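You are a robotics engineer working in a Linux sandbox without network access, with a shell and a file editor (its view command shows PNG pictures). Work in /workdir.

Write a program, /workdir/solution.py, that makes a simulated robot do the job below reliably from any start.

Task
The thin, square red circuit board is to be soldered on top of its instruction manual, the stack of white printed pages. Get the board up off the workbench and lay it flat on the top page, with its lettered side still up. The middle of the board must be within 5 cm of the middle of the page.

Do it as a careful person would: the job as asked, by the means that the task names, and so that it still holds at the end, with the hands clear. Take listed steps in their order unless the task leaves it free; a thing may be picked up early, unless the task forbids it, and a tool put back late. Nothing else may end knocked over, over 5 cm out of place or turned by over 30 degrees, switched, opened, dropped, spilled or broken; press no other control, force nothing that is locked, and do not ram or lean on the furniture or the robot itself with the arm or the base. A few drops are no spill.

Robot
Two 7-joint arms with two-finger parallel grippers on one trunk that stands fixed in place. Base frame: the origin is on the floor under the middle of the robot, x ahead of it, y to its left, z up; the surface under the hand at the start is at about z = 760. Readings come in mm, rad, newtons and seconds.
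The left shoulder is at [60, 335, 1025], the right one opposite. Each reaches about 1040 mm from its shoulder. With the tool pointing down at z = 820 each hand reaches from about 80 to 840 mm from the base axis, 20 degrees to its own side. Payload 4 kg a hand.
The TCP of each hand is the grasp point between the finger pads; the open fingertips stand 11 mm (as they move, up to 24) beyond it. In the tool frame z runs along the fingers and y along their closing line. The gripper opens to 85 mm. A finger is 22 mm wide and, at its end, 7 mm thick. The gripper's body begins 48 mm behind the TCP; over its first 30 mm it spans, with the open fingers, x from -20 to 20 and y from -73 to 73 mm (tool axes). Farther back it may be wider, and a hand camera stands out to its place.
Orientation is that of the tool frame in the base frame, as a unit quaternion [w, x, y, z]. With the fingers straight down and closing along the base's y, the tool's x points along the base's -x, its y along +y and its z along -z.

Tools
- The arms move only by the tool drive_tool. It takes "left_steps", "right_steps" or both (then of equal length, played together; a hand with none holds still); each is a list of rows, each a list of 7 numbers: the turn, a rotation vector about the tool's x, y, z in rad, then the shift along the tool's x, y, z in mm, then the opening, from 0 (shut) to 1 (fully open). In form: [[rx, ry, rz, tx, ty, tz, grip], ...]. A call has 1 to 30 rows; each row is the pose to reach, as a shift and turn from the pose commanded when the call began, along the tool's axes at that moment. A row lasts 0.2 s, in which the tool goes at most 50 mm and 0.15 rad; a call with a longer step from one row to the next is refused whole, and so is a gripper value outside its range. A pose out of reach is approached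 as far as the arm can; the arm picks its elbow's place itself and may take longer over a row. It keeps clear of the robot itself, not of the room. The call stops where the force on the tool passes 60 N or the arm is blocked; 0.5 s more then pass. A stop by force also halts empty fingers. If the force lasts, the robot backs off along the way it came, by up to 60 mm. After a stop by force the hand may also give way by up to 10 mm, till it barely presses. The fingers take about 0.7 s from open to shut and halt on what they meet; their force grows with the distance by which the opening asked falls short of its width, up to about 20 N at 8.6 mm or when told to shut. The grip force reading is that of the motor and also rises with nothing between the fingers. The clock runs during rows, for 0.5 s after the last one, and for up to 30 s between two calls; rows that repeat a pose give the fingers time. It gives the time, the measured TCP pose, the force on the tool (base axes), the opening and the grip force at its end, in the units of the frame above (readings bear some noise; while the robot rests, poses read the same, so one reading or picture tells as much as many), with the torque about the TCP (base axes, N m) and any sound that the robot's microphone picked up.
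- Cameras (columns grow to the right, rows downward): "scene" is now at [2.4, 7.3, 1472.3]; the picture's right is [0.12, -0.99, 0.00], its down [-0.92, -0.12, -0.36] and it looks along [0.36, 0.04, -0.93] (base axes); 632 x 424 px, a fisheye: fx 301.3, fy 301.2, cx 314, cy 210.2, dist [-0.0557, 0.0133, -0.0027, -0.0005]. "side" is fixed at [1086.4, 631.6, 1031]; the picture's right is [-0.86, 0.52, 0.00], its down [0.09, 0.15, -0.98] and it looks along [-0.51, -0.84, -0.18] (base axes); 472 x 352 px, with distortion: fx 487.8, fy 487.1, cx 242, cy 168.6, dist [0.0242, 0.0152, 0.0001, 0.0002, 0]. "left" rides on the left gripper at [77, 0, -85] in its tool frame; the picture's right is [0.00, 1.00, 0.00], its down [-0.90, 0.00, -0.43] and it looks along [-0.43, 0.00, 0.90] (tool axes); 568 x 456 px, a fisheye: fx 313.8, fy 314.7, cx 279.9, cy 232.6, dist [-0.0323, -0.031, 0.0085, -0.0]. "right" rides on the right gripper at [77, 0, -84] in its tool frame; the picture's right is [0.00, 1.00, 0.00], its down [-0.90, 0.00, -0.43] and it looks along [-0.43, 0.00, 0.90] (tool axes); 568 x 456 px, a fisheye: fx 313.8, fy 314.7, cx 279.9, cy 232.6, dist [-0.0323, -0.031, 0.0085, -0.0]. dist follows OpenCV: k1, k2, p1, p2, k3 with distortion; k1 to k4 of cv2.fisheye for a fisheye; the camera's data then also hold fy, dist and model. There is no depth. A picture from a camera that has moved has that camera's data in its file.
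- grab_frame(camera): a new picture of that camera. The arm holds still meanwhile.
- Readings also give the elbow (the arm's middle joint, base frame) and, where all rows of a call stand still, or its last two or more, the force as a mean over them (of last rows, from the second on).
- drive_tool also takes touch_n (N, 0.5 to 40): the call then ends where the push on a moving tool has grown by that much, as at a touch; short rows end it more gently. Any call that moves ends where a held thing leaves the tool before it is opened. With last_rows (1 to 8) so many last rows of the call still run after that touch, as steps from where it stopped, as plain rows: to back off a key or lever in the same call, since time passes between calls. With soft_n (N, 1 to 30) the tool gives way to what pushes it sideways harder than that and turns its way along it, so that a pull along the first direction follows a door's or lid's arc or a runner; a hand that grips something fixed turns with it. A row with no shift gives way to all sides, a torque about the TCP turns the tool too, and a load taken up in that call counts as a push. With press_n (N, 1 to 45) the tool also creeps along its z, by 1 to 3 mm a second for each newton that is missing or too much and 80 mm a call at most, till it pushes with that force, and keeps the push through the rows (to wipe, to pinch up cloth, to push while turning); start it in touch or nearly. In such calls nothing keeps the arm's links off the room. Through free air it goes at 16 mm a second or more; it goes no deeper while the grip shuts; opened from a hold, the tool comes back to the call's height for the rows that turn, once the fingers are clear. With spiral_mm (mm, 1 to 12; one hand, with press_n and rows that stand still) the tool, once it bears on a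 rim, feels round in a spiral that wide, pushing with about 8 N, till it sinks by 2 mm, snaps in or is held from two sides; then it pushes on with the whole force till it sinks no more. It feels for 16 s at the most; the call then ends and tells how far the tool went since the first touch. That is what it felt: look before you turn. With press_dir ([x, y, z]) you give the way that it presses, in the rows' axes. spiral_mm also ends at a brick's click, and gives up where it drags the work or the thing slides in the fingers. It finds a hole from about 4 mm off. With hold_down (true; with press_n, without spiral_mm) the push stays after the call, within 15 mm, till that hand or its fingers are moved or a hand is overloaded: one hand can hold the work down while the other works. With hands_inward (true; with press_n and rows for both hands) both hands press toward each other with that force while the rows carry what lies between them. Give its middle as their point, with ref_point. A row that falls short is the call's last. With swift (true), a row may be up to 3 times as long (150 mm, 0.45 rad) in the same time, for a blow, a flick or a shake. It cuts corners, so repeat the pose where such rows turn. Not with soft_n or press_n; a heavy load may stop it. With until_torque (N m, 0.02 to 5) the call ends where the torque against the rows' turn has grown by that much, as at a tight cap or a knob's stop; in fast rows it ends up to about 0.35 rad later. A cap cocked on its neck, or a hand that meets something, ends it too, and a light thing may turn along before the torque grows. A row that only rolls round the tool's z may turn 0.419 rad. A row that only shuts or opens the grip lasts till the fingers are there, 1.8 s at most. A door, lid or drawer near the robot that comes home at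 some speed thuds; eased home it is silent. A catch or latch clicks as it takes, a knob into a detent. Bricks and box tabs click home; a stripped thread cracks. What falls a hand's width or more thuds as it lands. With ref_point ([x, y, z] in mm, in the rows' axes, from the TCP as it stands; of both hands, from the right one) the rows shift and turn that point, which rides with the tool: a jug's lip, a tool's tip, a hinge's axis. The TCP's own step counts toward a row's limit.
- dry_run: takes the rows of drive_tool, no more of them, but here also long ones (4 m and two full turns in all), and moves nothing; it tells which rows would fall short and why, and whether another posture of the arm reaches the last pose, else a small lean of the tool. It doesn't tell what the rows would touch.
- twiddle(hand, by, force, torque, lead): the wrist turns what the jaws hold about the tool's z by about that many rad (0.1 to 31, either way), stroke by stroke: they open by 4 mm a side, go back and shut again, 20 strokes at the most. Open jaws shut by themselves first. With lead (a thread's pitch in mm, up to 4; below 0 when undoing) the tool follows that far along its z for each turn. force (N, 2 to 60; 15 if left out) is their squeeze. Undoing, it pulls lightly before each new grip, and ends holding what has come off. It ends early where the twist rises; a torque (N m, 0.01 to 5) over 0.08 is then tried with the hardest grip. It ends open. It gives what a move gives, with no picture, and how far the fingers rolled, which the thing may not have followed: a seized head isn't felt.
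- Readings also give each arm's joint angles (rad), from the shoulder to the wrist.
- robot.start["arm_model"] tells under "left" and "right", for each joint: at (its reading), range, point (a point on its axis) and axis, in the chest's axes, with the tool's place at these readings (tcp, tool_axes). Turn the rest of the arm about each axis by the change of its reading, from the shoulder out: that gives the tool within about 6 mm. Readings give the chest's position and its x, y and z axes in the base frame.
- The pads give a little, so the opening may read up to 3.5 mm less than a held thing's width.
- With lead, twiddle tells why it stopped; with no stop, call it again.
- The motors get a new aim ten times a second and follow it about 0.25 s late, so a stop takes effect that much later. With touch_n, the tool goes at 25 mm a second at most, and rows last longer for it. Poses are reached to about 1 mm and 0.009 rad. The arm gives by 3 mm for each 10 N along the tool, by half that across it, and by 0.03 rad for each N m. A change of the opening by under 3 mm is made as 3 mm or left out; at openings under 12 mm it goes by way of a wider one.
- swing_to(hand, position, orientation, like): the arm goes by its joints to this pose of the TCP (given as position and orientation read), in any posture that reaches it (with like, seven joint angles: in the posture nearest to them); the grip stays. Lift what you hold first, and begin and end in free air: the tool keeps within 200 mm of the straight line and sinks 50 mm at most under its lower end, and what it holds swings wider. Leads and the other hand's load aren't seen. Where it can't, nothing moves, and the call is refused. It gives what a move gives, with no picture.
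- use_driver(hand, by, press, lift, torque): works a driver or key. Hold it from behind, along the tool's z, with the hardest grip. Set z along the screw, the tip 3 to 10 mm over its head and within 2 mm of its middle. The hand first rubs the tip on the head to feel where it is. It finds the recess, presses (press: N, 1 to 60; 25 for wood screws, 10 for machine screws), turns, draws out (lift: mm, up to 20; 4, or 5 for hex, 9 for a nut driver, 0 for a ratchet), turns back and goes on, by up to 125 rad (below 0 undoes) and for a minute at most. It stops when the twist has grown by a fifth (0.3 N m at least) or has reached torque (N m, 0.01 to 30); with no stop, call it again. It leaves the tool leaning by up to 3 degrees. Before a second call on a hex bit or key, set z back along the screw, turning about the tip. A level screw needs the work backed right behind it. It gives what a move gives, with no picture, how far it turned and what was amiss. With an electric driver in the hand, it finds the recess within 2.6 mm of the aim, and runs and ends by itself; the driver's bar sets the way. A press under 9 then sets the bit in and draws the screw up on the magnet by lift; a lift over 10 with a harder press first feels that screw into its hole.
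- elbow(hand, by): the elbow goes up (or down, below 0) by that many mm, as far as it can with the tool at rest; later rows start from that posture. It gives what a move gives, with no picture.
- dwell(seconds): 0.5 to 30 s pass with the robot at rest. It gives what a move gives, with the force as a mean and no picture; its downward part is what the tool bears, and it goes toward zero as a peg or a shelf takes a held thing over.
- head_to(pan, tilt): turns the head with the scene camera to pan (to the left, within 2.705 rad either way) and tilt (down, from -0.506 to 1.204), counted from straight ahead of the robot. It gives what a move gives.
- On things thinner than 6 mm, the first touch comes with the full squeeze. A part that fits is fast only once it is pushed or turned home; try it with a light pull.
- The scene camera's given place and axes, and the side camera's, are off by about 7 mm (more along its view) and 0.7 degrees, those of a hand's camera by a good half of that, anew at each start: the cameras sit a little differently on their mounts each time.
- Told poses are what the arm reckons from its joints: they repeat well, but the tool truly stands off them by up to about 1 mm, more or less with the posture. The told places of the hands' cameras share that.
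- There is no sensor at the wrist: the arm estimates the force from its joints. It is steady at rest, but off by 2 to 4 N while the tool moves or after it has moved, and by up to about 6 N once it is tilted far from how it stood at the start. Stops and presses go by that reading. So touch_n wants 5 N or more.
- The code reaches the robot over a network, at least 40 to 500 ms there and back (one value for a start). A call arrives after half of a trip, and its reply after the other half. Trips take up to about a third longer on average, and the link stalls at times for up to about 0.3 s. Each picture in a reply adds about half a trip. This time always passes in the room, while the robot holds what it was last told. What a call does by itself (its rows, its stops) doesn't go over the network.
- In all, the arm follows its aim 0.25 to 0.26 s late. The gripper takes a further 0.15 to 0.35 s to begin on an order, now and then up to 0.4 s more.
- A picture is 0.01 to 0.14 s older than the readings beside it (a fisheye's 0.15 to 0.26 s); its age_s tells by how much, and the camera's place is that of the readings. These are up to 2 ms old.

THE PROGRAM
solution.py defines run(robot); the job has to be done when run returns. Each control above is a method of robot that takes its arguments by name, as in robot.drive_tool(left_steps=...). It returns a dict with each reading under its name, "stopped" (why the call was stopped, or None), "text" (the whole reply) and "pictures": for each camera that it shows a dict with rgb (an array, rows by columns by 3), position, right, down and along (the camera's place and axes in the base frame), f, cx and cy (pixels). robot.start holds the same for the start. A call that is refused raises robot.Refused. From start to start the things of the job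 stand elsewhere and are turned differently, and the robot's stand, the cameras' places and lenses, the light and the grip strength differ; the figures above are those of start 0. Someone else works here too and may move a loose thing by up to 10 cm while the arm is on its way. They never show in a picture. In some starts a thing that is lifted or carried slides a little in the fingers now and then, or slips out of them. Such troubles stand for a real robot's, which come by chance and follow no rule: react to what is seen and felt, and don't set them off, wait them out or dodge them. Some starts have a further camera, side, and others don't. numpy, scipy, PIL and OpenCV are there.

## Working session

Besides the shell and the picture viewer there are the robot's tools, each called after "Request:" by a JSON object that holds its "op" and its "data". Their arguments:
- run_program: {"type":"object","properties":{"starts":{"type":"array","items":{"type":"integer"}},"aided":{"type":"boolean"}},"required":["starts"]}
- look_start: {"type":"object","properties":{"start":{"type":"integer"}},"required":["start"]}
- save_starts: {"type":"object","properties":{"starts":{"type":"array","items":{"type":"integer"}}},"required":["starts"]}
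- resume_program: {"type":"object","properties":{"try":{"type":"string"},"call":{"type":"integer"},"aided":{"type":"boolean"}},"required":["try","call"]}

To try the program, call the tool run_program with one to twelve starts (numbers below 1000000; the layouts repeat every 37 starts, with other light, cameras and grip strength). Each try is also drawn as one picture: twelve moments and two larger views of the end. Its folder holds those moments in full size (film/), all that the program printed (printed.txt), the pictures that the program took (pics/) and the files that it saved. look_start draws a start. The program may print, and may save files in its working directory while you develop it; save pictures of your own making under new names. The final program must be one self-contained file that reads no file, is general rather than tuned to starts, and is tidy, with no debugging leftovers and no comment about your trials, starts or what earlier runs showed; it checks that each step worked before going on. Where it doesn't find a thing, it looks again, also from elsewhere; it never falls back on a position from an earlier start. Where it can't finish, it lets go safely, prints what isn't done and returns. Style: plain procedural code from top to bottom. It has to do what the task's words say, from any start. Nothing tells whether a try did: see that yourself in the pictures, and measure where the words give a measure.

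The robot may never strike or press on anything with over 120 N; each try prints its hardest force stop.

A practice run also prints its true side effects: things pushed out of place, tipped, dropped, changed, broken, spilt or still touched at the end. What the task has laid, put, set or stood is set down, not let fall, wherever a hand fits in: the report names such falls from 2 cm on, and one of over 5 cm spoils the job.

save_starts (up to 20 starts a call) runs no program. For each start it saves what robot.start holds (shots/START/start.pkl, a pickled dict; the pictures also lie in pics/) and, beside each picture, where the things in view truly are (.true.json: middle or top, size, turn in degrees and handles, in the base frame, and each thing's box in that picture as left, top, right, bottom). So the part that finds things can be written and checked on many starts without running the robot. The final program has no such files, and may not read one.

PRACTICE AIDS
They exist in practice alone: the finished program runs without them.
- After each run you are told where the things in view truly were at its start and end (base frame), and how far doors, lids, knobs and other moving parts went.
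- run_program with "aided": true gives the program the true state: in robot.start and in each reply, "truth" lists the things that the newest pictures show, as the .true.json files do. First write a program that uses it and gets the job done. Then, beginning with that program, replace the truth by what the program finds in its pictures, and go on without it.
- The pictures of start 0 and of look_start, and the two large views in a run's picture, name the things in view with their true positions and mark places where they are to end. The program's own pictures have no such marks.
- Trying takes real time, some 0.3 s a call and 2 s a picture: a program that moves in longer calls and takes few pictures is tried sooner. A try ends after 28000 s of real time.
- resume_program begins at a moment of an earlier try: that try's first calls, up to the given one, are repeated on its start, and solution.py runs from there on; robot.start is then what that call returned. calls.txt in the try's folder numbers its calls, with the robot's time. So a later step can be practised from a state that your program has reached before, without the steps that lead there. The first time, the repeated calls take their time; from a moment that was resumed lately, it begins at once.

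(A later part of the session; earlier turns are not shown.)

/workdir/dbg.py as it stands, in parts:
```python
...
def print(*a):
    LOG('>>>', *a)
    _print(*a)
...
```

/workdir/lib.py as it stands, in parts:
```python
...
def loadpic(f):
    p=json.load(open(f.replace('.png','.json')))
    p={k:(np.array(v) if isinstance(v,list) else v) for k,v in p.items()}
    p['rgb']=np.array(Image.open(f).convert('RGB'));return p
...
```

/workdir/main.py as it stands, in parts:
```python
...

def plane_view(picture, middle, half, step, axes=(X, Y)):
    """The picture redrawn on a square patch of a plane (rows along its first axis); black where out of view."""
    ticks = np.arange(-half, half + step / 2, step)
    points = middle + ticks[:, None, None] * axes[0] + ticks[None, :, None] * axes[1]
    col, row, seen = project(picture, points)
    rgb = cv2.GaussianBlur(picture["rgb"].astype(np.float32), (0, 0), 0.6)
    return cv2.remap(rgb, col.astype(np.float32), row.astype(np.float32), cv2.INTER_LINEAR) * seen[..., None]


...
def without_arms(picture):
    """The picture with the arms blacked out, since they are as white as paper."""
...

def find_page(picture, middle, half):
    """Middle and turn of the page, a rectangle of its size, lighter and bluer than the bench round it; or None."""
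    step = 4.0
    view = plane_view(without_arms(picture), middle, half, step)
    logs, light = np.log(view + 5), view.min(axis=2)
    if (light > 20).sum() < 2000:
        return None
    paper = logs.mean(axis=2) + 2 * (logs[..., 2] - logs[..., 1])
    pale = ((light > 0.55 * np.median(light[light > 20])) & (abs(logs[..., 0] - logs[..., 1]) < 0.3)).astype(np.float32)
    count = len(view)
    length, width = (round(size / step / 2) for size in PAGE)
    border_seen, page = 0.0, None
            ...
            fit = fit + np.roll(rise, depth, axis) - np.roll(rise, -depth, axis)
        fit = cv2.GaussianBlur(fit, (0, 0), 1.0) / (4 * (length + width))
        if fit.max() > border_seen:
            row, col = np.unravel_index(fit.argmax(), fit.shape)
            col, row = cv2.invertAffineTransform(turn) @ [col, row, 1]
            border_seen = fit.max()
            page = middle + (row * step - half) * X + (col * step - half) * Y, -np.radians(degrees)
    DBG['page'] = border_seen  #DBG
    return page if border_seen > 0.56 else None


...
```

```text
truly, at the end (base frame, mm): heater board middle [793.0, 36.0, 766.0], turned -146.0 degrees; stack of printed pages middle [795.0, 40.0, 762.0], turned -178.0 degrees; three-pin header middle [689.0, 225.0, 766.0], turned 31.0 degrees; two-pin header middle [686.0, 273.0, 766.0], turned -43.0 degrees; black parts tray middle [700.0, 250.0, 768.0], turned -90.0 degrees; three-pin header middle [711.0, 247.0, 766.0], turned -6.0 degrees; two-pin header middle [711.0, 276.0, 766.0], turned -80.0 degrees; black test lead middle [680.0, 408.0, 766.0]; red test lead middle [699.0, 416.0, 768.0]; black test probe middle [815.0, 350.0, 766.0], turned 180.0 degrees; red test probe middle [815.0, 385.0, 766.0], turned 180.0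 degrees; instruction page middle [794.0, 38.0, 765.0], its own corners [[929.0, 152.0, 765.0], [650.0, 139.0, 765.0], [659.0, -77.0, 765.0], [939.0, -64.0, 765.0]], 100% lying open; instruction page middle [801.0, 36.0, 765.0], its own corners [[936.0, 150.0, 765.0], [657.0, 139.0, 765.0], [665.0, -77.0, 765.0], [944.0, -66.0, 765.0]], 100% lying open; near crocodile clip middle [912.0, 173.0, 844.0], turned to -0.0 degrees (shut -70.0, open 70.0); near clip jaw middle [916.0, 169.0, 855.0], turned to -0.0 degrees (shut 0.0, open 22.0); near arm link middle [917.0, 185.0, 822.0], turned to -0.0 degrees (shut -60.0, open 60.0)
truly, parts that move: tweezer leg turns from 0 (shut) to 4 (open) degrees: -0 at the start, -0 to -0 on the way, -0 at the end; multimeter dial turns from 0 (shut) to 135 (open) degrees: 0 at the start, 0 to 0 on the way, 0 at the end; hot plate switch slides from 0 (shut) to 12 (open) mm: 0 at the start, 0 to 0 on the way, 0 at the end; near crocodile clip turns from -70 (shut) to 70 (open) degrees: -0 at the start, -0 to -0 on the way, -0 at the end; near clip jaw turns from 0 (shut) to 22 (open) degrees: -0 at the start, -0 to -0 on the way, -0 at the end; near arm link turns from -60 (shut) to 60 (open) degrees: -0 at the start, -0 to -0 on the way, -0 at the end; cross bar turns from -90 (shut) to 90 (open) degrees: 0 at the start, 0 to 0 on the way, 0 at the end
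The board lies on the middle of the top page.

start 135: the program ran to its end; ended at 180 s after 111 calls; force stops 0; side effects: page top was pushed out of place; picture: runs/020_start135/film.png
truly, at the start (base frame, mm): heater board middle [481.0, -171.0, 761.0], turned -2.0 degrees; stack of printed pages middle [845.0, -10.0, 762.0], turned -178.0 degrees; brass wool tip cleaner middle [735.0, -345.0, 781.0], turned -90.0 degrees; solder wick reel middle [733.0, -456.0, 764.0], turned -80.0 degrees; iron rest middle [790.0, -265.0, 793.0], turned -90.0 degrees; flux jar lid middle [750.0, -570.0, 792.0], turned -90.0 degrees; piece of solder wire middle [755.0, -145.0, 760.0], turned -2.0 degrees; flux jar middle [750.0, -570.0, 777.0], turned -90.0 degrees; hot plate switch middle [726.0, -640.0, 812.0], slid to 0.0 (shut 0.0, open 12.0); solder reel middle [821.0, -191.0, 774.0], turned -168.0 degrees; black parts tray middle [750.0, 200.0, 768.0], turned -90.0 degrees; three-pin header middle [761.0, 197.0, 766.0], turned -6.0 degrees; tweezer leg middle [548.0, 432.0, 765.0], turned to -0.0 degrees (shut 0.0, open 4.0); tweezers middle [552.0, 442.0, 765.0], turned -90.0 degrees
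truly, at the end (base frame, mm): heater board middle [855.0, -16.0, 766.0], turned -43.0 degrees; stack of printed pages middle [845.0, -10.0, 762.0], turned -178.0 degrees; tweezer leg middle [548.0, 432.0, 765.0], turned to -0.0 degrees (shut 0.0, open 4.0); tweezers middle [552.0, 442.0, 765.0], turned -90.0 degrees; brass wool tip cleaner middle [735.0, -345.0, 781.0], turned -90.0 degrees; black test lead middle [730.0, 358.0, 766.0]; red test lead middle [749.0, 366.0, 768.0]; solder wick reel middle [733.0, -456.0, 764.0], turned -80.0 degrees; two-pin header middle [736.0, 223.0, 766.0], turned -43.0 degrees; two-pin header middle [761.0, 226.0, 766.0], turned -80.0 degrees; black parts tray middle [750.0, 200.0, 768.0], turned -90.0 degrees; three-pin header middle [739.0, 175.0, 766.0], turned 31.0 degrees; three-pin header middle [761.0, 197.0, 766.0], turned -6.0 degrees; iron rest middle [790.0, -265.0, 793.0], turned -90.0 degrees; two-pin header middle [764.0, 175.0, 766.0], turned -90.0 degrees; flux jar lid middle [750.0, -570.0, 792.0], turned -90.0 degrees
truly, parts that move: hot plate switch slides from 0 (shut) to 12 (open) mm: 0 at the start, 0 to 0 on the way, 0 at the end; tweezer leg turns from 0 (shut) to 4 (open) degrees: -0 at the start, -0 to -0 on the way, -0 at the end; hot plate dial turns from 0 (shut) to 240 (open) degrees: 0 at the start, 0 to 0 on the way, 0 at the end; near crocodile clip turns from -70 (shut) to 70 (open) degrees: -0 at the start, -0 to -0 on the way, -0 at the end; near arm link turns from -60 (shut) to 60 (open) degrees: -0 at the start, -0 to -0 on the way, -0 at the end
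Setback: the right hand cannot rise
Setback: the right hand cannot rise
Setback: the right hand cannot rise
Setback: the right hand cannot rise
Setback: the right hand cannot rise
Setback: the right hand cannot rise
Setback: the right hand cannot rise
The board lies on the middle of the top page.
```

```bash
cd /workdir && for s in 121 135 130; do echo == $s; sed -n '/# down/,$p' runs/020_start$s/log.txt | cut -c1-330 | sed 's/\.0\b//g' | head -22; done
```

```text
== 121
   # down scene None {'inhand': array([-24.1,  -0.3,  43.5])} ([848, -61, 788], -35, 25, [765, 810])
62 drive r 1 {} t 107.5 [806, -79.6, 807.1] F [0.3, -0.1, 0.4] g 12.9 0.1 q [-0.2, 1.3, -0.6, 1.3, -1.4, 0.5, -2.3] ez 1147  
63 drive r 1 {} t 108.8 [806, -79.6, 806.9] F [0.5, 0, 0.4] g 19.1 0 q [-0.2, 1.3, -0.6, 1.3, -1.4, 0.5, -2.3] ez 1147  
64 drive r 1 {} t 110.1 [806, -79.6, 806.9] F [0.4, -0.1, 0.3] g 26.1 0.5 q [-0.2, 1.3, -0.6, 1.3, -1.4, 0.5, -2.3] ez 1147  
65 drive r 5 {'touch_n': 7} t 111.8 [804, -81.8, 798.7] F [-0.7, -0.9, -0.1] g 26.1 0.1 q [-0.1, 1.2, -0.4, 1.2, -1.3, 0.5, -2.6] ez 1183  
66 drive r 7 {'touch_n': 7} t 113.9 [798.4, -88.4, 799.8] F [0.8, -0.7, -0.3] g 26.1 0.1 q [0, 1.1, -0.1, 1.2, -1.1, 0.6, -3] ez 1216  
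67 drive r 12 {'touch_n': 7} t 117 [778.3, -117.1, 799.9] F [0.8, 0.1, -2.3] g 26.1 0.1 q [0.4, 1.1, 0.6, 1.2, -1.4, 1, -3.1] ez 1212  
   # board release err [-4.7 -4.1  0.6] -0.5 true [848, -61, 766] -36 0 {'fill': 0.63, 'size': 97.51}
69 drive r 4 {} t 119.6 [779, -118.8, 813.7] F [-0.1, 0.4, -0.4] g 26.1 0 q [0.5, 1.1, 0.9, 1.2, -1.5, 1.1, -3.1] ez 1193  
70 drive r 4 {} t 121.4 [778.9, -116.9, 817.8] F [0.5, 0.4, -0.1] g 26.1 0 q [0.5, 1.1, 0.9, 1.2, -1.5, 1.1, -3.1] ez 1197  ['right hand out of reach, approached as far as the arm can: row 1 (row 1: joint 7 at its end (1 is at the shoulder); short by 24 mm and 0 rad)']
>>> Setback: the right hand cannot rise
   # setback scene None {} ([848, -61, 766], -36, 0, [765, 767])
72 drive r 4 {} t 122.8 [778.8, -116.3, 822.5] F [1.8, 0.2, -0.7] g 26.1 0.1 q [0.5, 1.1, 0.9, 1.2, -1.5, 1.1, -3.1] ez 1200  ['right hand out of reach, approached as far as the arm can: row 2 (row 2: joint 7 at its end (1 is at the shoulder); short by 3 mm and 0 rad)']
73 drive r 3 {} t 123.7 [778, -116.3, 824.4] F [2.2, 0.1, -0.9] g 26.1 0.1 q [0.5, 1.1, 0.9, 1.2, -1.6, 1.1, -3.1] ez 1198  ['right hand out of reach, approached as far as the arm can: row 1 (row 1: joint 7 at its end (1 is at the shoulder); short by 30 mm and 0 rad)']
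>>> Setback: the right hand cannot rise
   # setback scene None {} ([848, -61, 766], -36, 0, [765, 767])
75 drive r 4 {} t 125.2 [777.7, -115.6, 831.4] F [0.8, -0.2, 0.7] g 26.1 0.1 q [0.5, 1.1, 0.9, 1.2, -1.6, 1.1, -3.1] ez 1197  ['right hand out of reach, approached as far as the arm can: row 3 (row 3: joint 7 at its end (1 is at the shoulder); short by 5 mm and 0 rad)']
76 drive r 3 {} t 126.1 [777.9, -116.1, 836] F [-0.3, 1.4, 0] g 26.1 0 q [0.5, 1.1, 0.9, 1.2, -1.5, 1.1, -3.1] ez 1206  ['right hand out of reach, approached as far as the arm can: row 1 (row 1: joint 7 at its end (1 is at the shoulder); short by 26 mm and 0 rad)']
>>> Setback: the right hand cannot rise
   # setback scene None {} ([848, -61, 766], -36, 0, [765, 767])
78 drive r 4 {} t 127.5 [777.5, -115.1, 839.9] F [1.2, 1.5, 0.3] g 26.1 0.1 q [0.5, 1.1, 0.9, 1.2, -1.5, 1.1, -3.1] ez 1207  ['right hand out of reach, approached as far as the arm can: row 2 (row 2: joint 7 at its end (1 is at the shoulder); short by 3 mm and 0 rad)']
79 drive r 3 {} t 128.4 [777, -115.3, 843.4] F [2.4, 1.3, -0.6] g 26.1 0.1 q [0.5, 1.1, 0.9, 1.2, -1.5, 1.1, -3.1] ez 1210  ['right hand out of reach, approached as far as the arm can: row 1 (row 1: joint 7 at its end (1 is at the shoulder); short by 23 mm and 0 rad)']
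== 135
   # down scene None {'inhand': array([-14.2,  -0.9,  73.2])} ([857, -11, 789], -44, 25, [765, 813])
63 drive r 1 {} t 107.2 [807.5, -57, 820.8] F [-0.6, 2.5, -3.7] g 12.9 0 q [-0.2, 1.3, -0.6, 1.3, -1.4, 0.5, -2.3] ez 1160  
64 drive r 1 {} t 108.5 [807.5, -57, 820.8] F [-0.6, 2.5, -3.7] g 18.8 0.1 q [-0.2, 1.3, -0.6, 1.3, -1.4, 0.5, -2.3] ez 1160  
65 drive r 1 {} t 109.8 [807.5, -57, 820.8] F [-0.6, 2.6, -3.8] g 26.1 0.1 q [-0.2, 1.3, -0.6, 1.3, -1.4, 0.5, -2.3] ez 1160  
66 drive r 8 {'touch_n': 7} t 112.8 [804.3, -59.8, 798.6] F [-0.5, 1.2, -1.3] g 26.1 0 q [-0.1, 1.2, -0.4, 1.2, -1.3, 0.4, -2.5] ez 1180  
67 drive r 7 {'touch_n': 7} t 114.9 [801.8, -65.6, 800] F [-0.2, 1.4, -3.2] g 26.1 0.1 q [0.1, 1.1, -0.1, 1.1, -1.1, 0.6, -3] ez 1213  
68 drive r 13 {'touch_n': 7} t 118.3 [782.8, -91.3, 800.6] F [-0.7, 1.1, -1.5] g 26.1 0.1 q [0.5, 1.2, 0.8, 1.2, -1.6, 1.1, -3.1] ez 1187  ['right hand out of reach, approached as far as the arm can: row 13 (row 13: joint 7 at its end (1 is at the shoulder); short by 5 mm and 0.017 rad)']
   # board release err [-1.3 -3.3  1.1] -0.1 true [855, -16, 766] -43 0 {'fill': 0.72, 'size': 99.95}
70 drive r 4 {} t 120 [782.1, -90.6, 811.2] F [-0.2, 1.5, -2.7] g 26.1 0.1 q [0.5, 1.1, 0.8, 1.2, -1.5, 1.1, -3.1] ez 1195  ['right hand out of reach, approached as far as the arm can: row 4 (row 4: joint 7 at its end (1 is at the shoulder); short by 5 mm and 0 rad)']
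71 drive r 4 {} t 120.9 [782.1, -90.4, 814.6] F [-1.1, 1.2, -1.9] g 26.1 0 q [0.5, 1.2, 0.8, 1.2, -1.6, 1.1, -3.1] ez 1189  ['right hand out of reach, approached as far as the arm can: row 1 (row 1: joint 7 at its end (1 is at the shoulder); short by 23 mm and 0 rad)']
>>> Setback: the right hand cannot rise
   # setback scene None {} ([855, -16, 766], -43, 0, [765, 767])
73 drive r 4 {} t 122.6 [782.1, -88.9, 825.8] F [-2, 1.3, -3.4] g 26.1 0.1 q [0.5, 1.1, 0.8, 1.2, -1.5, 1.1, -3.1] ez 1204  ['right hand out of reach, approached as far as the arm can: row 4 (row 4: joint 7 at its end (1 is at the shoulder); short by 5 mm and 0.017 rad)']
74 drive r 3 {} t 123.5 [781.9, -88.8, 828.4] F [-1.6, 1.2, -3.1] g 26.1 0 q [0.5, 1.1, 0.8, 1.2, -1.6, 1.1, -3.1] ez 1199  ['right hand out of reach, approached as far as the arm can: row 1 (row 1: joint 7 at its end (1 is at the shoulder); short by 28 mm and 0 rad)']
>>> Setback: the right hand cannot rise
   # setback scene None {} ([855, -16, 766], -43, 0, [765, 767])
76 drive r 4 {} t 124.8 [781.2, -89.7, 831.9] F [-1.7, 1.7, -1.8] g 26.1 0.1 q [0.5, 1.1, 0.8, 1.2, -1.5, 1.1, -3.1] ez 1206  ['right hand out of reach, approached as far as the arm can: row 2 (row 2: joint 7 at its end (1 is at the shoulder); short by 4 mm and 0 rad)']
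77 drive r 3 {} t 125.7 [781.3, -89.3, 837.2] F [-1.5, 1.4, -2.5] g 26.1 0 q [0.5, 1.1, 0.8, 1.2, -1.5, 1.1, -3.1] ez 1209  ['right hand out of reach, approached as far as the arm can: row 1 (row 1: joint 7 at its end (1 is at the shoulder); short by 25 mm and 0 rad)']
>>> Setback: the right hand cannot rise
   # setback scene None {} ([855, -16, 766], -43, 0, [765, 767])
79 drive r 4 {} t 127.1 [780.8, -88.1, 841.1] F [-2, 1.5, -3.1] g 26.1 0.1 q [0.5, 1.1, 0.8, 1.2, -1.5, 1.1, -3.1] ez 1210  ['right hand out of reach, approached as far as the arm can: row 2 (row 2: joint 7 at its end (1 is at the shoulder); short by 3 mm and 0 rad)']
80 drive r 3 {} t 128 [780.8, -87.9, 844.6] F [-2.1, 1.3, -2.4] g 26.1 0.2 q [0.5, 1.1, 0.8, 1.2, -1.5, 1.1, -3.1] ez 1214  ['right hand out of reach, approached as far as the arm can: row 1 (row 1: joint 7 at its end (1 is at the shoulder); short by 23 mm and 0 rad)']
== 130
   # down scene None {'inhand': array([-22.3,   0.1,  43.4])} ([796, -9, 788], -125, 25, [766, 810])
54 drive r 1 {} t 88.6 [755.3, -28.7, 806.5] F [3.7, -3.4, 2.8] g 12.7 0.1 q [-0.2, 1.3, -0.7, 1.5, -1.8, 0.4, -1.8] ez 1154  
55 drive r 1 {} t 89.6 [755.3, -28.6, 806.4] F [3.8, -3.3, 2.8] g 19.2 0.6 q [-0.2, 1.3, -0.7, 1.5, -1.8, 0.4, -1.8] ez 1154  
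56 drive r 1 {} t 90.6 [755.3, -28.6, 806.3] F [3.8, -3.4, 2.8] g 26 0.1 q [-0.2, 1.3, -0.7, 1.5, -1.8, 0.4, -1.8] ez 1154  
57 drive r 5 {'touch_n': 7} t 92.4 [752.4, -31.7, 798.2] F [2.5, -2.5, 0.8] g 26 0.4 q [-0.2, 1.2, -0.7, 1.4, -1.5, 0.2, -2.1] ez 1172  
58 drive r 7 {'touch_n': 7} t 94.4 [749.1, -37.8, 799.5] F [2.3, -2.8, 0.9] g 26 0.1 q [0.1, 1, -0.2, 1.4, -1.2, 0.4, -2.9] ez 1238  
59 drive r 12 {'touch_n': 7} t 97.4 [728.5, -66.4, 800.7] F [2.2, -1.8, -0.4] g 26 0 q [0.3, 1, 0.3, 1.4, -1.2, 0.7, -3.1] ez 1260  
   # board release err [-8.3 -5.   0.4] 0.3 true [796, -11, 766] -124 0 {'fill': 0.61, 'size': 97.45}
61 drive r 4 {} t 99.8 [728.1, -66.9, 814.7] F [2.1, -3.8, 1.9] g 26 0.1 q [0.4, 1, 0.4, 1.4, -1.3, 0.8, -3.1] ez 1263  
62 drive r 4 {} t 101.4 [728, -66.9, 849.3] F [1.6, -2.2, 0.7] g 26 0.1 q [0.7, 1.1, 1, 1.4, -1.6, 1.1, -3.1] ez 1226  ['right hand out of reach, approached as far as the arm can: row 2 (row 2: joint 7 at its end (1 is at the shoulder); short by 18 mm and 0 rad)']
>>> Setback: the right hand cannot rise
   # setback scene None {} ([796, -11, 766], -124, 0, [765, 767])
64 drive r 4 {} t 102.6 [727.9, -66.7, 853.1] F [1.2, -3, 0.4] g 26 0.1 q [0.6, 1, 0.9, 1.4, -1.5, 1.1, -3.1] ez 1236  ['right hand out of reach, approached as far as the arm can: row 2 (row 2: joint 7 at its end (1 is at the shoulder); short by 3 mm and 0 rad)']
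65 drive r 2 {} t 103.5 [727.8, -66.5, 856.1] F [1.2, -2.5, 1.1] g 26 0 q [0.7, 1, 1, 1.4, -1.6, 1.1, -3.1] ez 1232  ['right hand out of reach, approached as far as the arm can: row 1 (row 1: joint 7 at its end (1 is at the shoulder); short by 31 mm and 0 rad)']
>>> Setback: the right hand cannot rise
   # setback scene None {} ([796, -11, 766], -124, 0, [765, 767])
67 drive r 4 {} t 104.6 [727.2, -66.7, 859.8] F [3.1, -3.8, 0] g 26 0.1 q [0.7, 1, 0.9, 1.4, -1.5, 1.1, -3.1] ez 1240  ['right hand out of reach, approached as far as the arm can: row 2 (row 2: joint 7 at its end (1 is at the shoulder); short by 4 mm and 0 rad)']
68 drive r 2 {} t 105.5 [727, -66.7, 863] F [3, -4, -0.7] g 26 0.2 q [0.7, 1, 0.9, 1.4, -1.5, 1.1, -3.1] ez 1242  ['right hand out of reach, approached as far as the arm can: row 1 (row 1: joint 7 at its end (1 is at the shoulder); short by 27 mm and 0 rad)']
>>> Setback: the right hand cannot rise
   # setback scene None {} ([796, -11, 766], -124, 0, [765, 767])
70 drive r 4 {} t 106.6 [726.8, -66.2, 866.5] F [1.3, -1.9, -1.2] g 26 0 q [0.6, 1, 0.9, 1.4, -1.5, 1.1, -3.1] ez 1243  ['right hand out of reach, approached as far as the arm can: row 2 (row 2: joint 7 at its end (1 is at the shoulder); short by 4 mm and 0 rad)']
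71 drive r 2 {} t 107.6 [726.6, -66.5, 868.4] F [2, -3.1, -0.1] g 26 0 q [0.7, 1, 1, 1.4, -1.6, 1.1, -3.1] ez 1237  ['right hand out of reach, approached as far as the arm can: row 1 (row 1: joint 7 at its end (1 is at the shoulder); short by 24 mm and 0 rad)']
```

```bash
cd /workdir && sed -n '/# lifted/,$p' runs/020_start132/log.txt | cut -c1-230 | sed 's/\.0\b//g; s/ q \[.*ez/ ez/' | head -44; ls runs/020_start132/pics | head -70 | tr '\n' ' '
```

```text
   # lifted scene None {'inhand': array([-22.6,   0.1,  41.8])} ([414, 403, 802], 125, 25, [780, 824])
47 drive l 17 {} t 104.9 [551.8, 156.3, 819.6] F [0, 2.6, -1.4] g 1.6 32.4 ez 1216  
   # held right err [-2.8 -0.4  1.1] 1.1 true [586, 128, 801] 109 25 {'fill': 0.68, 'size': 100.02, 'inhand': array([-22.5,   0.7,  42.6])}
   # page right err [ 2.  -1.1  3. ] true [795, 41, 762] -178 [[792, 39], [799, 37]] {'page': 0.92, 'inhand': array([-22.5,   0.7,  42.6])}
49 drive l 12 {} t 108.7 [759, 58.7, 819.6] F [-1, 2.3, 0] g 0 26.1 ez 1167  
>>> Setback: the board has slipped out of the fingers
   # setback scene None {} ([819, 2, 766], 131, 0, [765, 767])
51 drive l 4 {} t 109.7 [759, 59.4, 820] F [-0.4, 2.3, -0.2] g 0 31.2 ez 1168 stopped in row 1 (left hand): the held thing left the tool; the commanded p 
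52 drive l 3 {} t 111.1 [758.3, 58.5, 920.2] F [0.7, 2.4, -1.3] g 0 31.2 ez 1248  
53 swing r 0 {} t 114.7 [480.2, -339.7, 1009.5] F [-1.2, -0.8, -0.6] g 85.2 0 ez 1414  
54 swing l 0 {} t 128.8 [480.2, 340.3, 1010.1] F [0.5, -0.5, -0.7] g 0 30.8 ez 1414  
   # board scene err [ 25.  -12.7  -4.4] 0.4 true [819, 2, 766] 131 0 {'fill': 0.77, 'size': 100.04}
   # page scene None {'page': 0.56} ([819, 2, 766], 131, 0, [765, 767])
57 drive l 9 {} t 132.8 [619.3, 74, 1039.1] F [0.7, 1.8, -1.5] g 85.2 0 ez 1353  
   # page left None {'page': 0.55} ([819, 2, 766], 131, 0, [765, 767])
59 swing l 0 {} t 135.9 [479.2, 339.9, 1010.5] F [1.2, -0.2, -0.1] g 85.2 0.1 ez 1413  
60 drive r 9 {} t 139.3 [618.3, -75.3, 1040.6] F [0.1, -1.2, 1] g 85.2 0.1 ez 1353  
   # page right None {'page': 0.55} ([819, 2, 766], 131, 0, [765, 767])
62 swing r 0 {} t 143.2 [480.1, -339.3, 1010.4] F [-1.1, -0.1, -1.1] g 85.2 0.1 ez 1412  
63 drive l 9 {} t 145.8 [380.4, 74.3, 1039.8] F [1.6, 1.9, -0.2] g 85.2 0.1 ez 1438  
   # page left err [ 13.1 -16.2   3. ] true [795, 41, 762] -178 [] {'page': 0.59}
65 swing l 0 {} t 148.4 [480, 340.3, 1010] F [-0.2, 0.7, 0.8] g 85.2 0 ez 1409  
66 drive l 9 {} t 151.2 [656.8, 98.7, 1038.7] F [0.1, 2.9, -0.7] g 85.2 0.1 ez 1332  
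   # board left err [4.6 2.9 0.6] 1.7 true [819, 2, 766] 131 0 {'fill': 0.7, 'size': 99.4, 'page': 0.55}
   # page left None {} ([819, 2, 766], 131, 0, [765, 767])
   # board scene err [ 19.5 -12.7   0.6] 0.5 true [819, 2, 766] 131 0 {'fill': 0.76, 'size': 99.61, 'page': 0.54}
   # page scene None {} ([819, 2, 766], 131, 0, [765, 767])
>>> Setback: the board and the manual are not to be seen together
   # setback scene None {} ([819, 2, 766], 131, 0, [765, 767])
70 swing l 0 {} t 155.2 [479.6, 339.9, 1010.6] F [0.4, -1.2, 0.6] g 85.2 0.1 ez 1415  
   # board scene err [ 25.2 -12.8  -4.4] 0.6 true [819, 2, 766] 131 0 {'fill': 0.76, 'size': 100.02}
   # page scene None {'page': 0.55} ([819, 2, 766], 131, 0, [765, 767])
73 drive l 9 {} t 159 [620.1, 74, 1038.6] F [0.9, 1.1, 0.2] g 85.2 0.3 ez 1352  
   # page left None {'page': 0.55} ([819, 2, 766], 131, 0, [765, 767])
75 swing l 0 {} t 162.2 [479.7, 340.4, 1009.7] F [0.4, 0.5, 0.3] g 85.2 0.1 ez 1413  
76 drive r 9 {} t 165.5 [619.2, -75.3, 1040.2] F [-0.3, -1.2, 1.1] g 85.2 0.1 ez 1352  
   # page right None {'page': 0.55} ([819, 2, 766], 131, 0, [765, 767])
78 swing r 0 {} t 169.4 [479.9, -339.8, 1009.7] F [-0.2, -0.4, 0.8] g 85.2 0 ez 1411  
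79 drive l 9 {} t 171.9 [379.3, 74.1, 1039.5] F [1.8, 1.9, -1.2] g 85.2 0.1 ez 1438  
   # page left err [ 13.1 -16.2   3. ] true [795, 41, 762] -178 [] {'page': 0.58}
81 swing l 0 {} t 174.6 [479.8, 340.9, 1010.1] F [0.2, 0.7, -0.1] g 85.2 0 ez 1409  
82 drive l 9 {} t 177.2 [657.9, 98, 1039.2] F [0, 0.9, -0.3] g 85.2 0 ez 1329  
   # board left err [4.5 3.5 0.6] 1.4 true [819, 2, 766] 131 0 {'fill': 0.69, 'size': 99.37, 'page': 0.49}
   # page left None {} ([819, 2, 766], 131, 0, [765, 767])
000_left.json 000_left.png 000_right.json 000_right.png 000_scene.json 000_scene.png 000_side.json 000_side.png 005_scene.json 005_scene.png 006_scene.json 006_scene.png 008_left.json 008_left.png 012_left.json 012_left.png 017_left.json 017_left.png 021_left.json 021_left.png 029_left.json 029_left.png 033_left.json 033_left.png 039_left.json 039_left.png 042_left.json 042_left.png 044_scene.json 044_scene.png 048_scene.json 048_scene.png 051_scene.json 051_scene.png 053_scene.json 053_scene.png 057_scene.json 057_scene.png 059_right.json 059_right.png 062_scene.json 062_scene.png 068_scene.json 068_scene.png 069_scene.json 069_scene.png 071_left.json 071_left.png 075_right.json 075_right.png 078_left.json 078_left.png 082_left.json 082_left.png 083_scene.json 083_scene.png 084_scene.json 084_scene.png 086_scene.json 086_scene.png 087_scene.json 087_scene.png 089_left.json 089_left.png 093_right.json 093_right.png 096_left.json 096_left.png 100_left.json 100_left.png 
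```

```bash
cd /workdir && python3 - <<'E'
from PIL import Image
d='runs/020_start132/pics/'
ims=[Image.open(d+n+'.png').convert('RGB') for n in ('059_right','062_scene','071_left','075_right')]
W=Image.new('RGB',(1264,912))
for i,im in enumerate(ims): W.paste(im,((i%2)*632,(i//2)*456))
W.save('/tmp/m.png')
E
ls runs/020_start135/pics | tr '\n' ' '
```

```text
000_left.json 000_left.png 000_right.json 000_right.png 000_scene.json 000_scene.png 000_side.json 000_side.png 005_scene.json 005_scene.png 006_scene.json 006_scene.png 008_right.json 008_right.png 012_right.json 012_right.png 017_right.json 017_right.png 021_right.json 021_right.png 029_right.json 029_right.png 033_right.json 033_right.png 039_right.json 039_right.png 043_right.json 043_right.png 049_right.json 049_right.png 052_right.json 052_right.png 054_scene.json 054_scene.png 058_scene.json 058_scene.png 061_scene.json 061_scene.png 063_scene.json 063_scene.png 066_scene.json 066_scene.png 068_left.json 068_left.png 071_left.json 071_left.png 073_left.json 073_left.png 075_scene.json 075_scene.png 083_left.json 083_left.png 087_scene.json 087_scene.png 090_scene.json 090_scene.png 093_scene.json 093_scene.png 096_scene.json 096_scene.png 099_scene.json 099_scene.png 102_scene.json 102_scene.png 105_scene.json 105_scene.png 111_scene.json 111_scene.png 112_scene.json 112_scene.png 114_left.json 114_left.png 117_right.json 117_right.png 121_left.json 121_left.png 124_scene.json 124_scene.png 127_scene.json 127_scene.png 
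```

View /tmp/m.png

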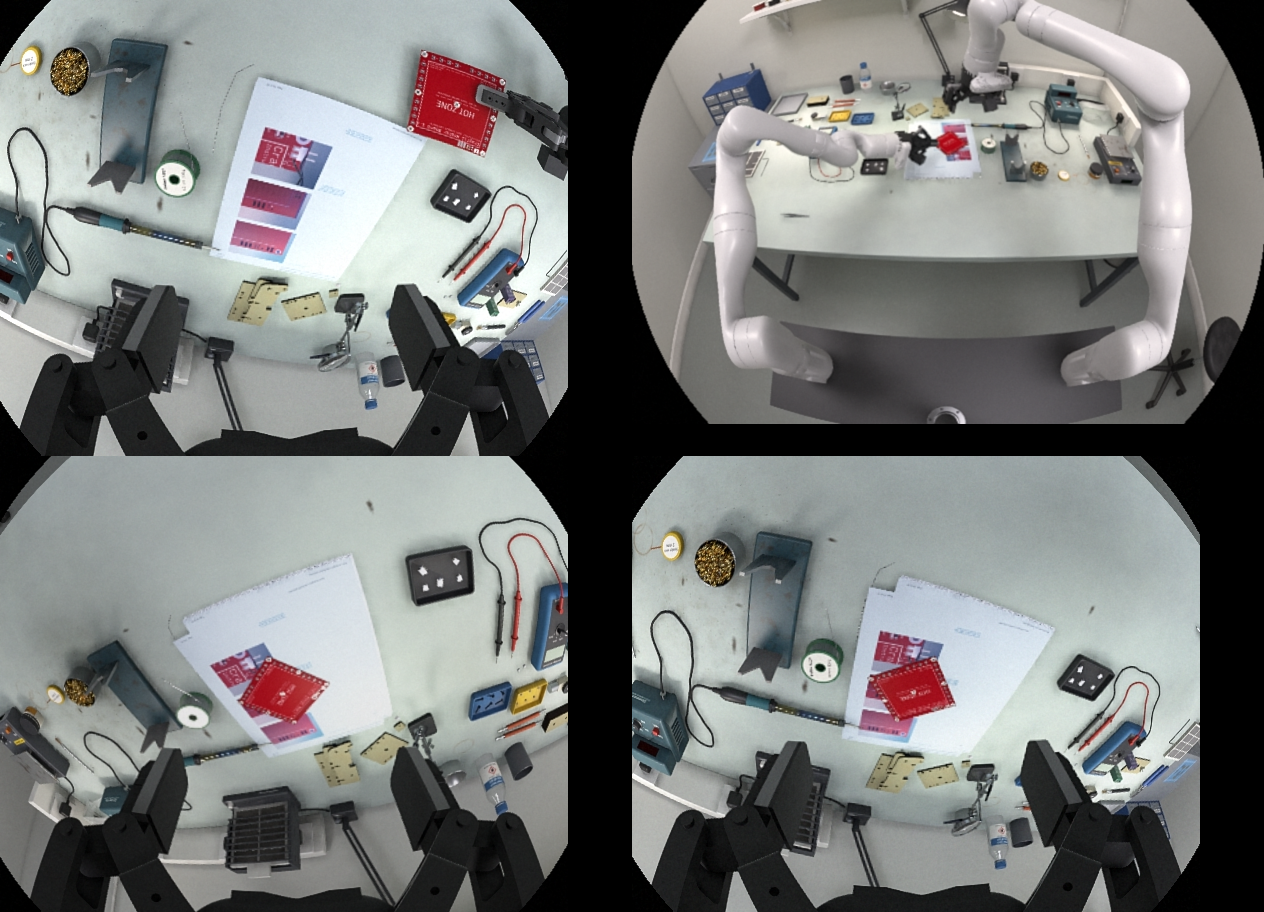

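```bash
cd /workdir && python3 - <<'E'
from PIL import Image
d='runs/020_start135/pics/'
ims=[Image.open(d+n+'.png').convert('RGB') for n in ('068_left','071_left','073_left','083_left')]
W=Image.new('RGB',(1136,912))
for i,im in enumerate(ims): W.paste(im,((i%2)*568,(i//2)*456))
W.save('/tmp/m.png')
E
sed -n '/# lifted/,/# down/p' runs/020_start135/log.txt | cut -c1-260 | sed 's/\.0\b//g; s/ q \[.*ez/ ez/'; tail -22 runs/020_start135/log.txt | cut -c1-200 | sed 's/\.0\b//g; s/ q \[.*ez/ ez/'
```

```text
   # lifted scene None {'inhand': array([-23.8,  -0.2,  43.8])} ([463, -384, 803], -35, 25, [781, 825])
55 drive r 17 {} t 98.1 [586.8, -134, 820.1] F [-1.8, 2, -5.8] g 1.3 18.2 ez 1209  
   # held left err [-3.4 -0.4  4. ] -10.2 true [622, -79, 787] -30 28 {'fill': 0.76, 'size': 99.37, 'inhand': array([-14.3,  -2.9,  71.7])}
   # page left err [ 1.8 -3.7  3. ] true [845, -10, 762] -178 [[842, -11], [849, -13]] {'page': 0.76, 'inhand': array([-14.3,  -2.9,  71.7])}
57 drive r 12 {} t 102.4 [801.2, -58.1, 834.8] F [-0.7, 2.3, -4.5] g 1.3 17.9 ez 1172  
   # held left err [-14.   -5.1  15. ] -5.3 true [848, -16, 797] -44 33 {'fill': 0.63, 'size': 99.84, 'inhand': array([-14.5,  -8.5,  71.5])}
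   # page left None {'page': 0.54, 'inhand': array([-14.5,  -8.5,  71.5])} ([848, -16, 797], -44, 33, [765, 828])
59 drive r 1 {} t 103.7 [813.8, -51.2, 827.7] F [-0.9, 1.6, -4.3] g 1.3 18.2 ez 1165  
   # held left err [-8.1 -1.3  7.2] -7.2 true [862, -7, 793] -44 29 {'fill': 0.68, 'size': 95.24, 'inhand': array([-14. ,  -4.1,  72.6])}
   # page left None {'page': 0.42, 'inhand': array([-14. ,  -4.1,  72.6])} ([862, -7, 793], -44, 29, [765, 820])
61 drive r 4 {'touch_n': 7} t 105.7 [807.5, -56.9, 820.7] F [-0.7, 2.5, -3.8] g 1.3 18.9 ez 1160  
   # down scene None {'inhand': array([-14.2,  -0.9,  73.2])} ([857, -11, 789], -44, 25, [765, 813])
88 drive r 4 {} t 134 [779.6, -86.6, 865.2] F [-0.8, 1.5, -2.8] g 26.1 0 ez 1223  ['right hand out of reach, approached as far as the arm can: row 3 (row 3:
89 drive r 2 {} t 134.8 [779.4, -86.8, 868.7] F [-1.7, 1.7, -2] g 26.1 0 ez 1217  ['right hand out of reach, approached as far as the arm can: row 1 (row 1:
>>> Setback: the right hand cannot rise
   # setback scene None {} ([855, -16, 766], -43, 0, [765, 767])
91 drive r 4 {} t 136.2 [778.8, -86.6, 872.4] F [-1.7, 1.4, -2.2] g 26.1 0.1 ez 1226  ['right hand out of reach, approached as far as the arm can: row 2 (row 2:
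92 drive r 2 {} t 137.2 [778.6, -86.3, 876] F [-2.3, 1.1, -2.6] g 26.1 0.2 ez 1229  ['right hand out of reach, approached as far as the arm can: row 1 (row 1:
93 swing l 0 {} t 140 [479.5, 340.3, 1010.4] F [0.2, -0.3, 0.8] g 85.1 0.1 ez 1411  
94 swing r 0 {} t 156.2 [480.3, -339.8, 1010.1] F [0.2, 1.8, 0] g 26.1 0.1 ez 1415  
   # board scene err [ 6.9  3.7 -4.4] 1.7 true [855, -16, 766] -43 0 {'fill': 0.68, 'size': 97.52}
   # page scene None {'page': 0.55} ([855, -16, 766], -43, 0, [765, 767])
97 drive l 9 {} t 159.5 [620.2, 74.6, 1038.8] F [-0.5, 0.3, -0.2] g 85.1 0.1 ez 1349  
   # page left None {'page': 0.53} ([855, -16, 766], -43, 0, [765, 767])
99 swing l 0 {} t 162.3 [479.4, 340.2, 1009.5] F [1, 0.3, 1.1] g 85.1 0.1 ez 1410  
100 drive r 9 {} t 164.8 [620.4, -75.4, 1039] F [-0.3, 0.4, -1.1] g 85.1 0.1 ez 1354  
   # page right None {'page': 0.51} ([855, -16, 766], -43, 0, [765, 767])
102 swing r 0 {} t 167.6 [479.8, -340.2, 1010.2] F [0.3, 2, -0.2] g 85.1 0.1 ez 1414  
103 drive l 9 {} t 170.1 [378.4, 75.1, 1041.5] F [-0.4, 0.8, -0.6] g 85.1 0 ez 1438  
   # page left None {'page': 0.56} ([855, -16, 766], -43, 0, [765, 767])
105 swing l 0 {} t 172.7 [479.8, 340.1, 1009.9] F [-0.8, 0.6, 0.3] g 85.1 0 ez 1414  
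   # page scene None {'page': 0.54} ([855, -16, 766], -43, 0, [765, 767])
   # page scene err [-5.7  0.8  3. ] true [845, -10, 762] -178 [] {'page': 0.57}
>>> The board lies on the middle of the top page.
```

View /tmp/m.png

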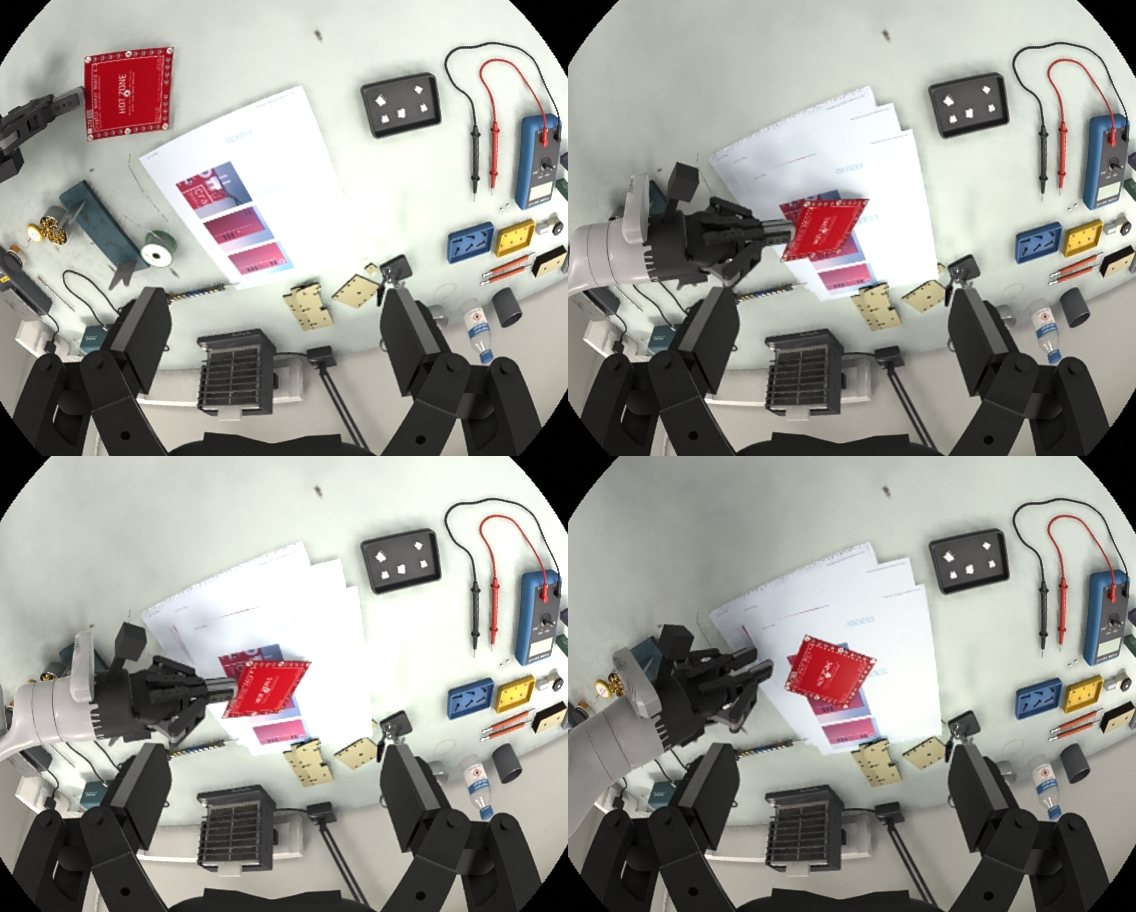

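```bash
cd /workdir && cat lib.py | head -40; cat > evalfan.py <<'E'
import sys,glob,numpy as np
from lib import *
src=open('main.py').read().replace("return page if border_seen > 0.56 else None","return page, border_seen").replace("without_arms(picture), middle","picture, middle")
G={'DBG':{}}; exec(src,G)
for d,true,names in (('runs/020_start132/pics/',(795,41),['069_scene','071_left','075_right','078_left','082_left','083_scene']),('runs/020_start135/pics/',(845,-10),['071_left','073_left','083_left','112_scene','114_left','117_right','121_left','124_scene','127_scene'])):
    for n in names:
        p=loadpic(d+n+'.png')
        r=[]
        for mid,half in (((650,0),600),(true,340)):
            page,s=G['find_page'](p,np.array([*mid,765.]),half)
            r.append((np.round(page[0][:2]-true),round(np.degrees(page[1])),round(float(s),2)))
        print(n,r)
E
python3 evalfan.py
```

```text
import pickle,json,glob,numpy as np,cv2
from PIL import Image
def project(pic,P):
    d=np.asarray(P,float)-pic['position']
    x=d@pic['right'];y=d@pic['down'];z=d@pic['along']
    k=pic.get('dist',np.zeros(5))
    if pic.get('model')=='fisheye':
        r=np.hypot(x,y)+1e-9;t=np.arctan2(r,z)
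        td=t*(1+k[0]*t**2+k[1]*t**4+k[2]*t**6+k[3]*t**8)
        u,v=x/r*td,y/r*td; ok=t<1.1
    else:
        ok=z>1; z=np.where(ok,z,1);a=x/z;b=y/z;r2=a*a+b*b
        g=1+k[0]*r2+k[1]*r2**2+k[4]*r2**3
        u=a*g+2*k[2]*a*b+k[3]*(r2+2*a*a);v=b*g+k[2]*(r2+2*b*b)+2*k[3]*a*b
    return u*pic['f']+pic['cx'],v*pic.get('fy',pic['f'])+pic['cy'],ok
def top(pic,z=760,x0=250,x1=1050,y0=-450,y1=450,s=2):
    X,Y=np.meshgrid(np.arange(x1,x0,-s),np.arange(y1,y0,-s),indexing='ij')
    u,v,ok=project(pic,np.stack([X,Y,np.full(X.shape,z)],-1))
    u[~ok]=-9
    return cv2.remap(pic['rgb'],u.astype('f4'),v.astype('f4'),cv2.INTER_LINEAR)
def load(s): return pickle.load(open(f'shots/{s}/start.pkl','rb'))
def truth(s):
    th={}
    for f in glob.glob(f'shots/{s}/pics/*.true.json'):
        for t in json.load(open(f))['things']: th.setdefault(t['name'],t)
    return th
def loadpic(f):
    p=json.load(open(f.replace('.png','.json')))
    p={k:(np.array(v) if isinstance(v,list) else v) for k,v in p.items()}
    p['rgb']=np.array(Image.open(f).convert('RGB'));return p
def montage(ims,n,f):
    h=max(i.shape[0] for i in ims);w=max(i.shape[1] for i in ims)
    M=np.zeros((h*((len(ims)+n-1)//n),w*n,3),'u1')
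    for k,i in enumerate(ims):
        if i.ndim==2:i=np.dstack([i]*3)
        M[h*(k//n):h*(k//n)+i.shape[0],w*(k%n):w*(k%n)+i.shape[1]]=i
    Image.fromarray(M).save(f)
069_scene [(array([ 43., -34.]), -176, 0.56), (array([ 42., -34.]), -177, 0.55)]
071_left [(array([6., 3.]), -178, 0.55), (array([8., 4.]), -178, 0.55)]
075_right [(array([ 10., -21.]), -171, 0.55), (array([ 11., -19.]), -171, 0.55)]
078_left [(array([ 13., -16.]), -172, 0.59), (array([ 15., -18.]), -172, 0.58)]
082_left [(array([5., 3.]), -177, 0.55), (array([4., 4.]), -177, 0.55)]
083_scene [(array([ 43., -34.]), -176, 0.54), (array([ 43., -33.]), -176, 0.53)]
071_left [(array([54., 17.]), -3, 0.54), (array([53., 17.]), -3, 0.54)]
073_left [(array([55., 22.]), -4, 0.42), (array([58., 24.]), -4, 0.42)]
083_left [(array([56., 28.]), -6, 0.56), (array([51., 27.]), -6, 0.56)]
112_scene [(array([2., 4.]), -177, 0.55), (array([-0.,  4.]), -177, 0.55)]
114_left [(array([-2., -8.]), -177, 0.53), (array([ 0., -8.]), -177, 0.53)]
117_right [(array([6., 4.]), -177, 0.51), (array([4., 4.]), -177, 0.51)]
121_left [(array([-2., -4.]), -177, 0.56), (array([ 0., -4.]), -177, 0.56)]
124_scene [(array([1., 8.]), -177, 0.54), (array([-0.,  8.]), -177, 0.54)]
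127_scene [(array([-6.,  1.]), -176, 0.57), (array([-4., -0.]), -177, 0.56)]
```

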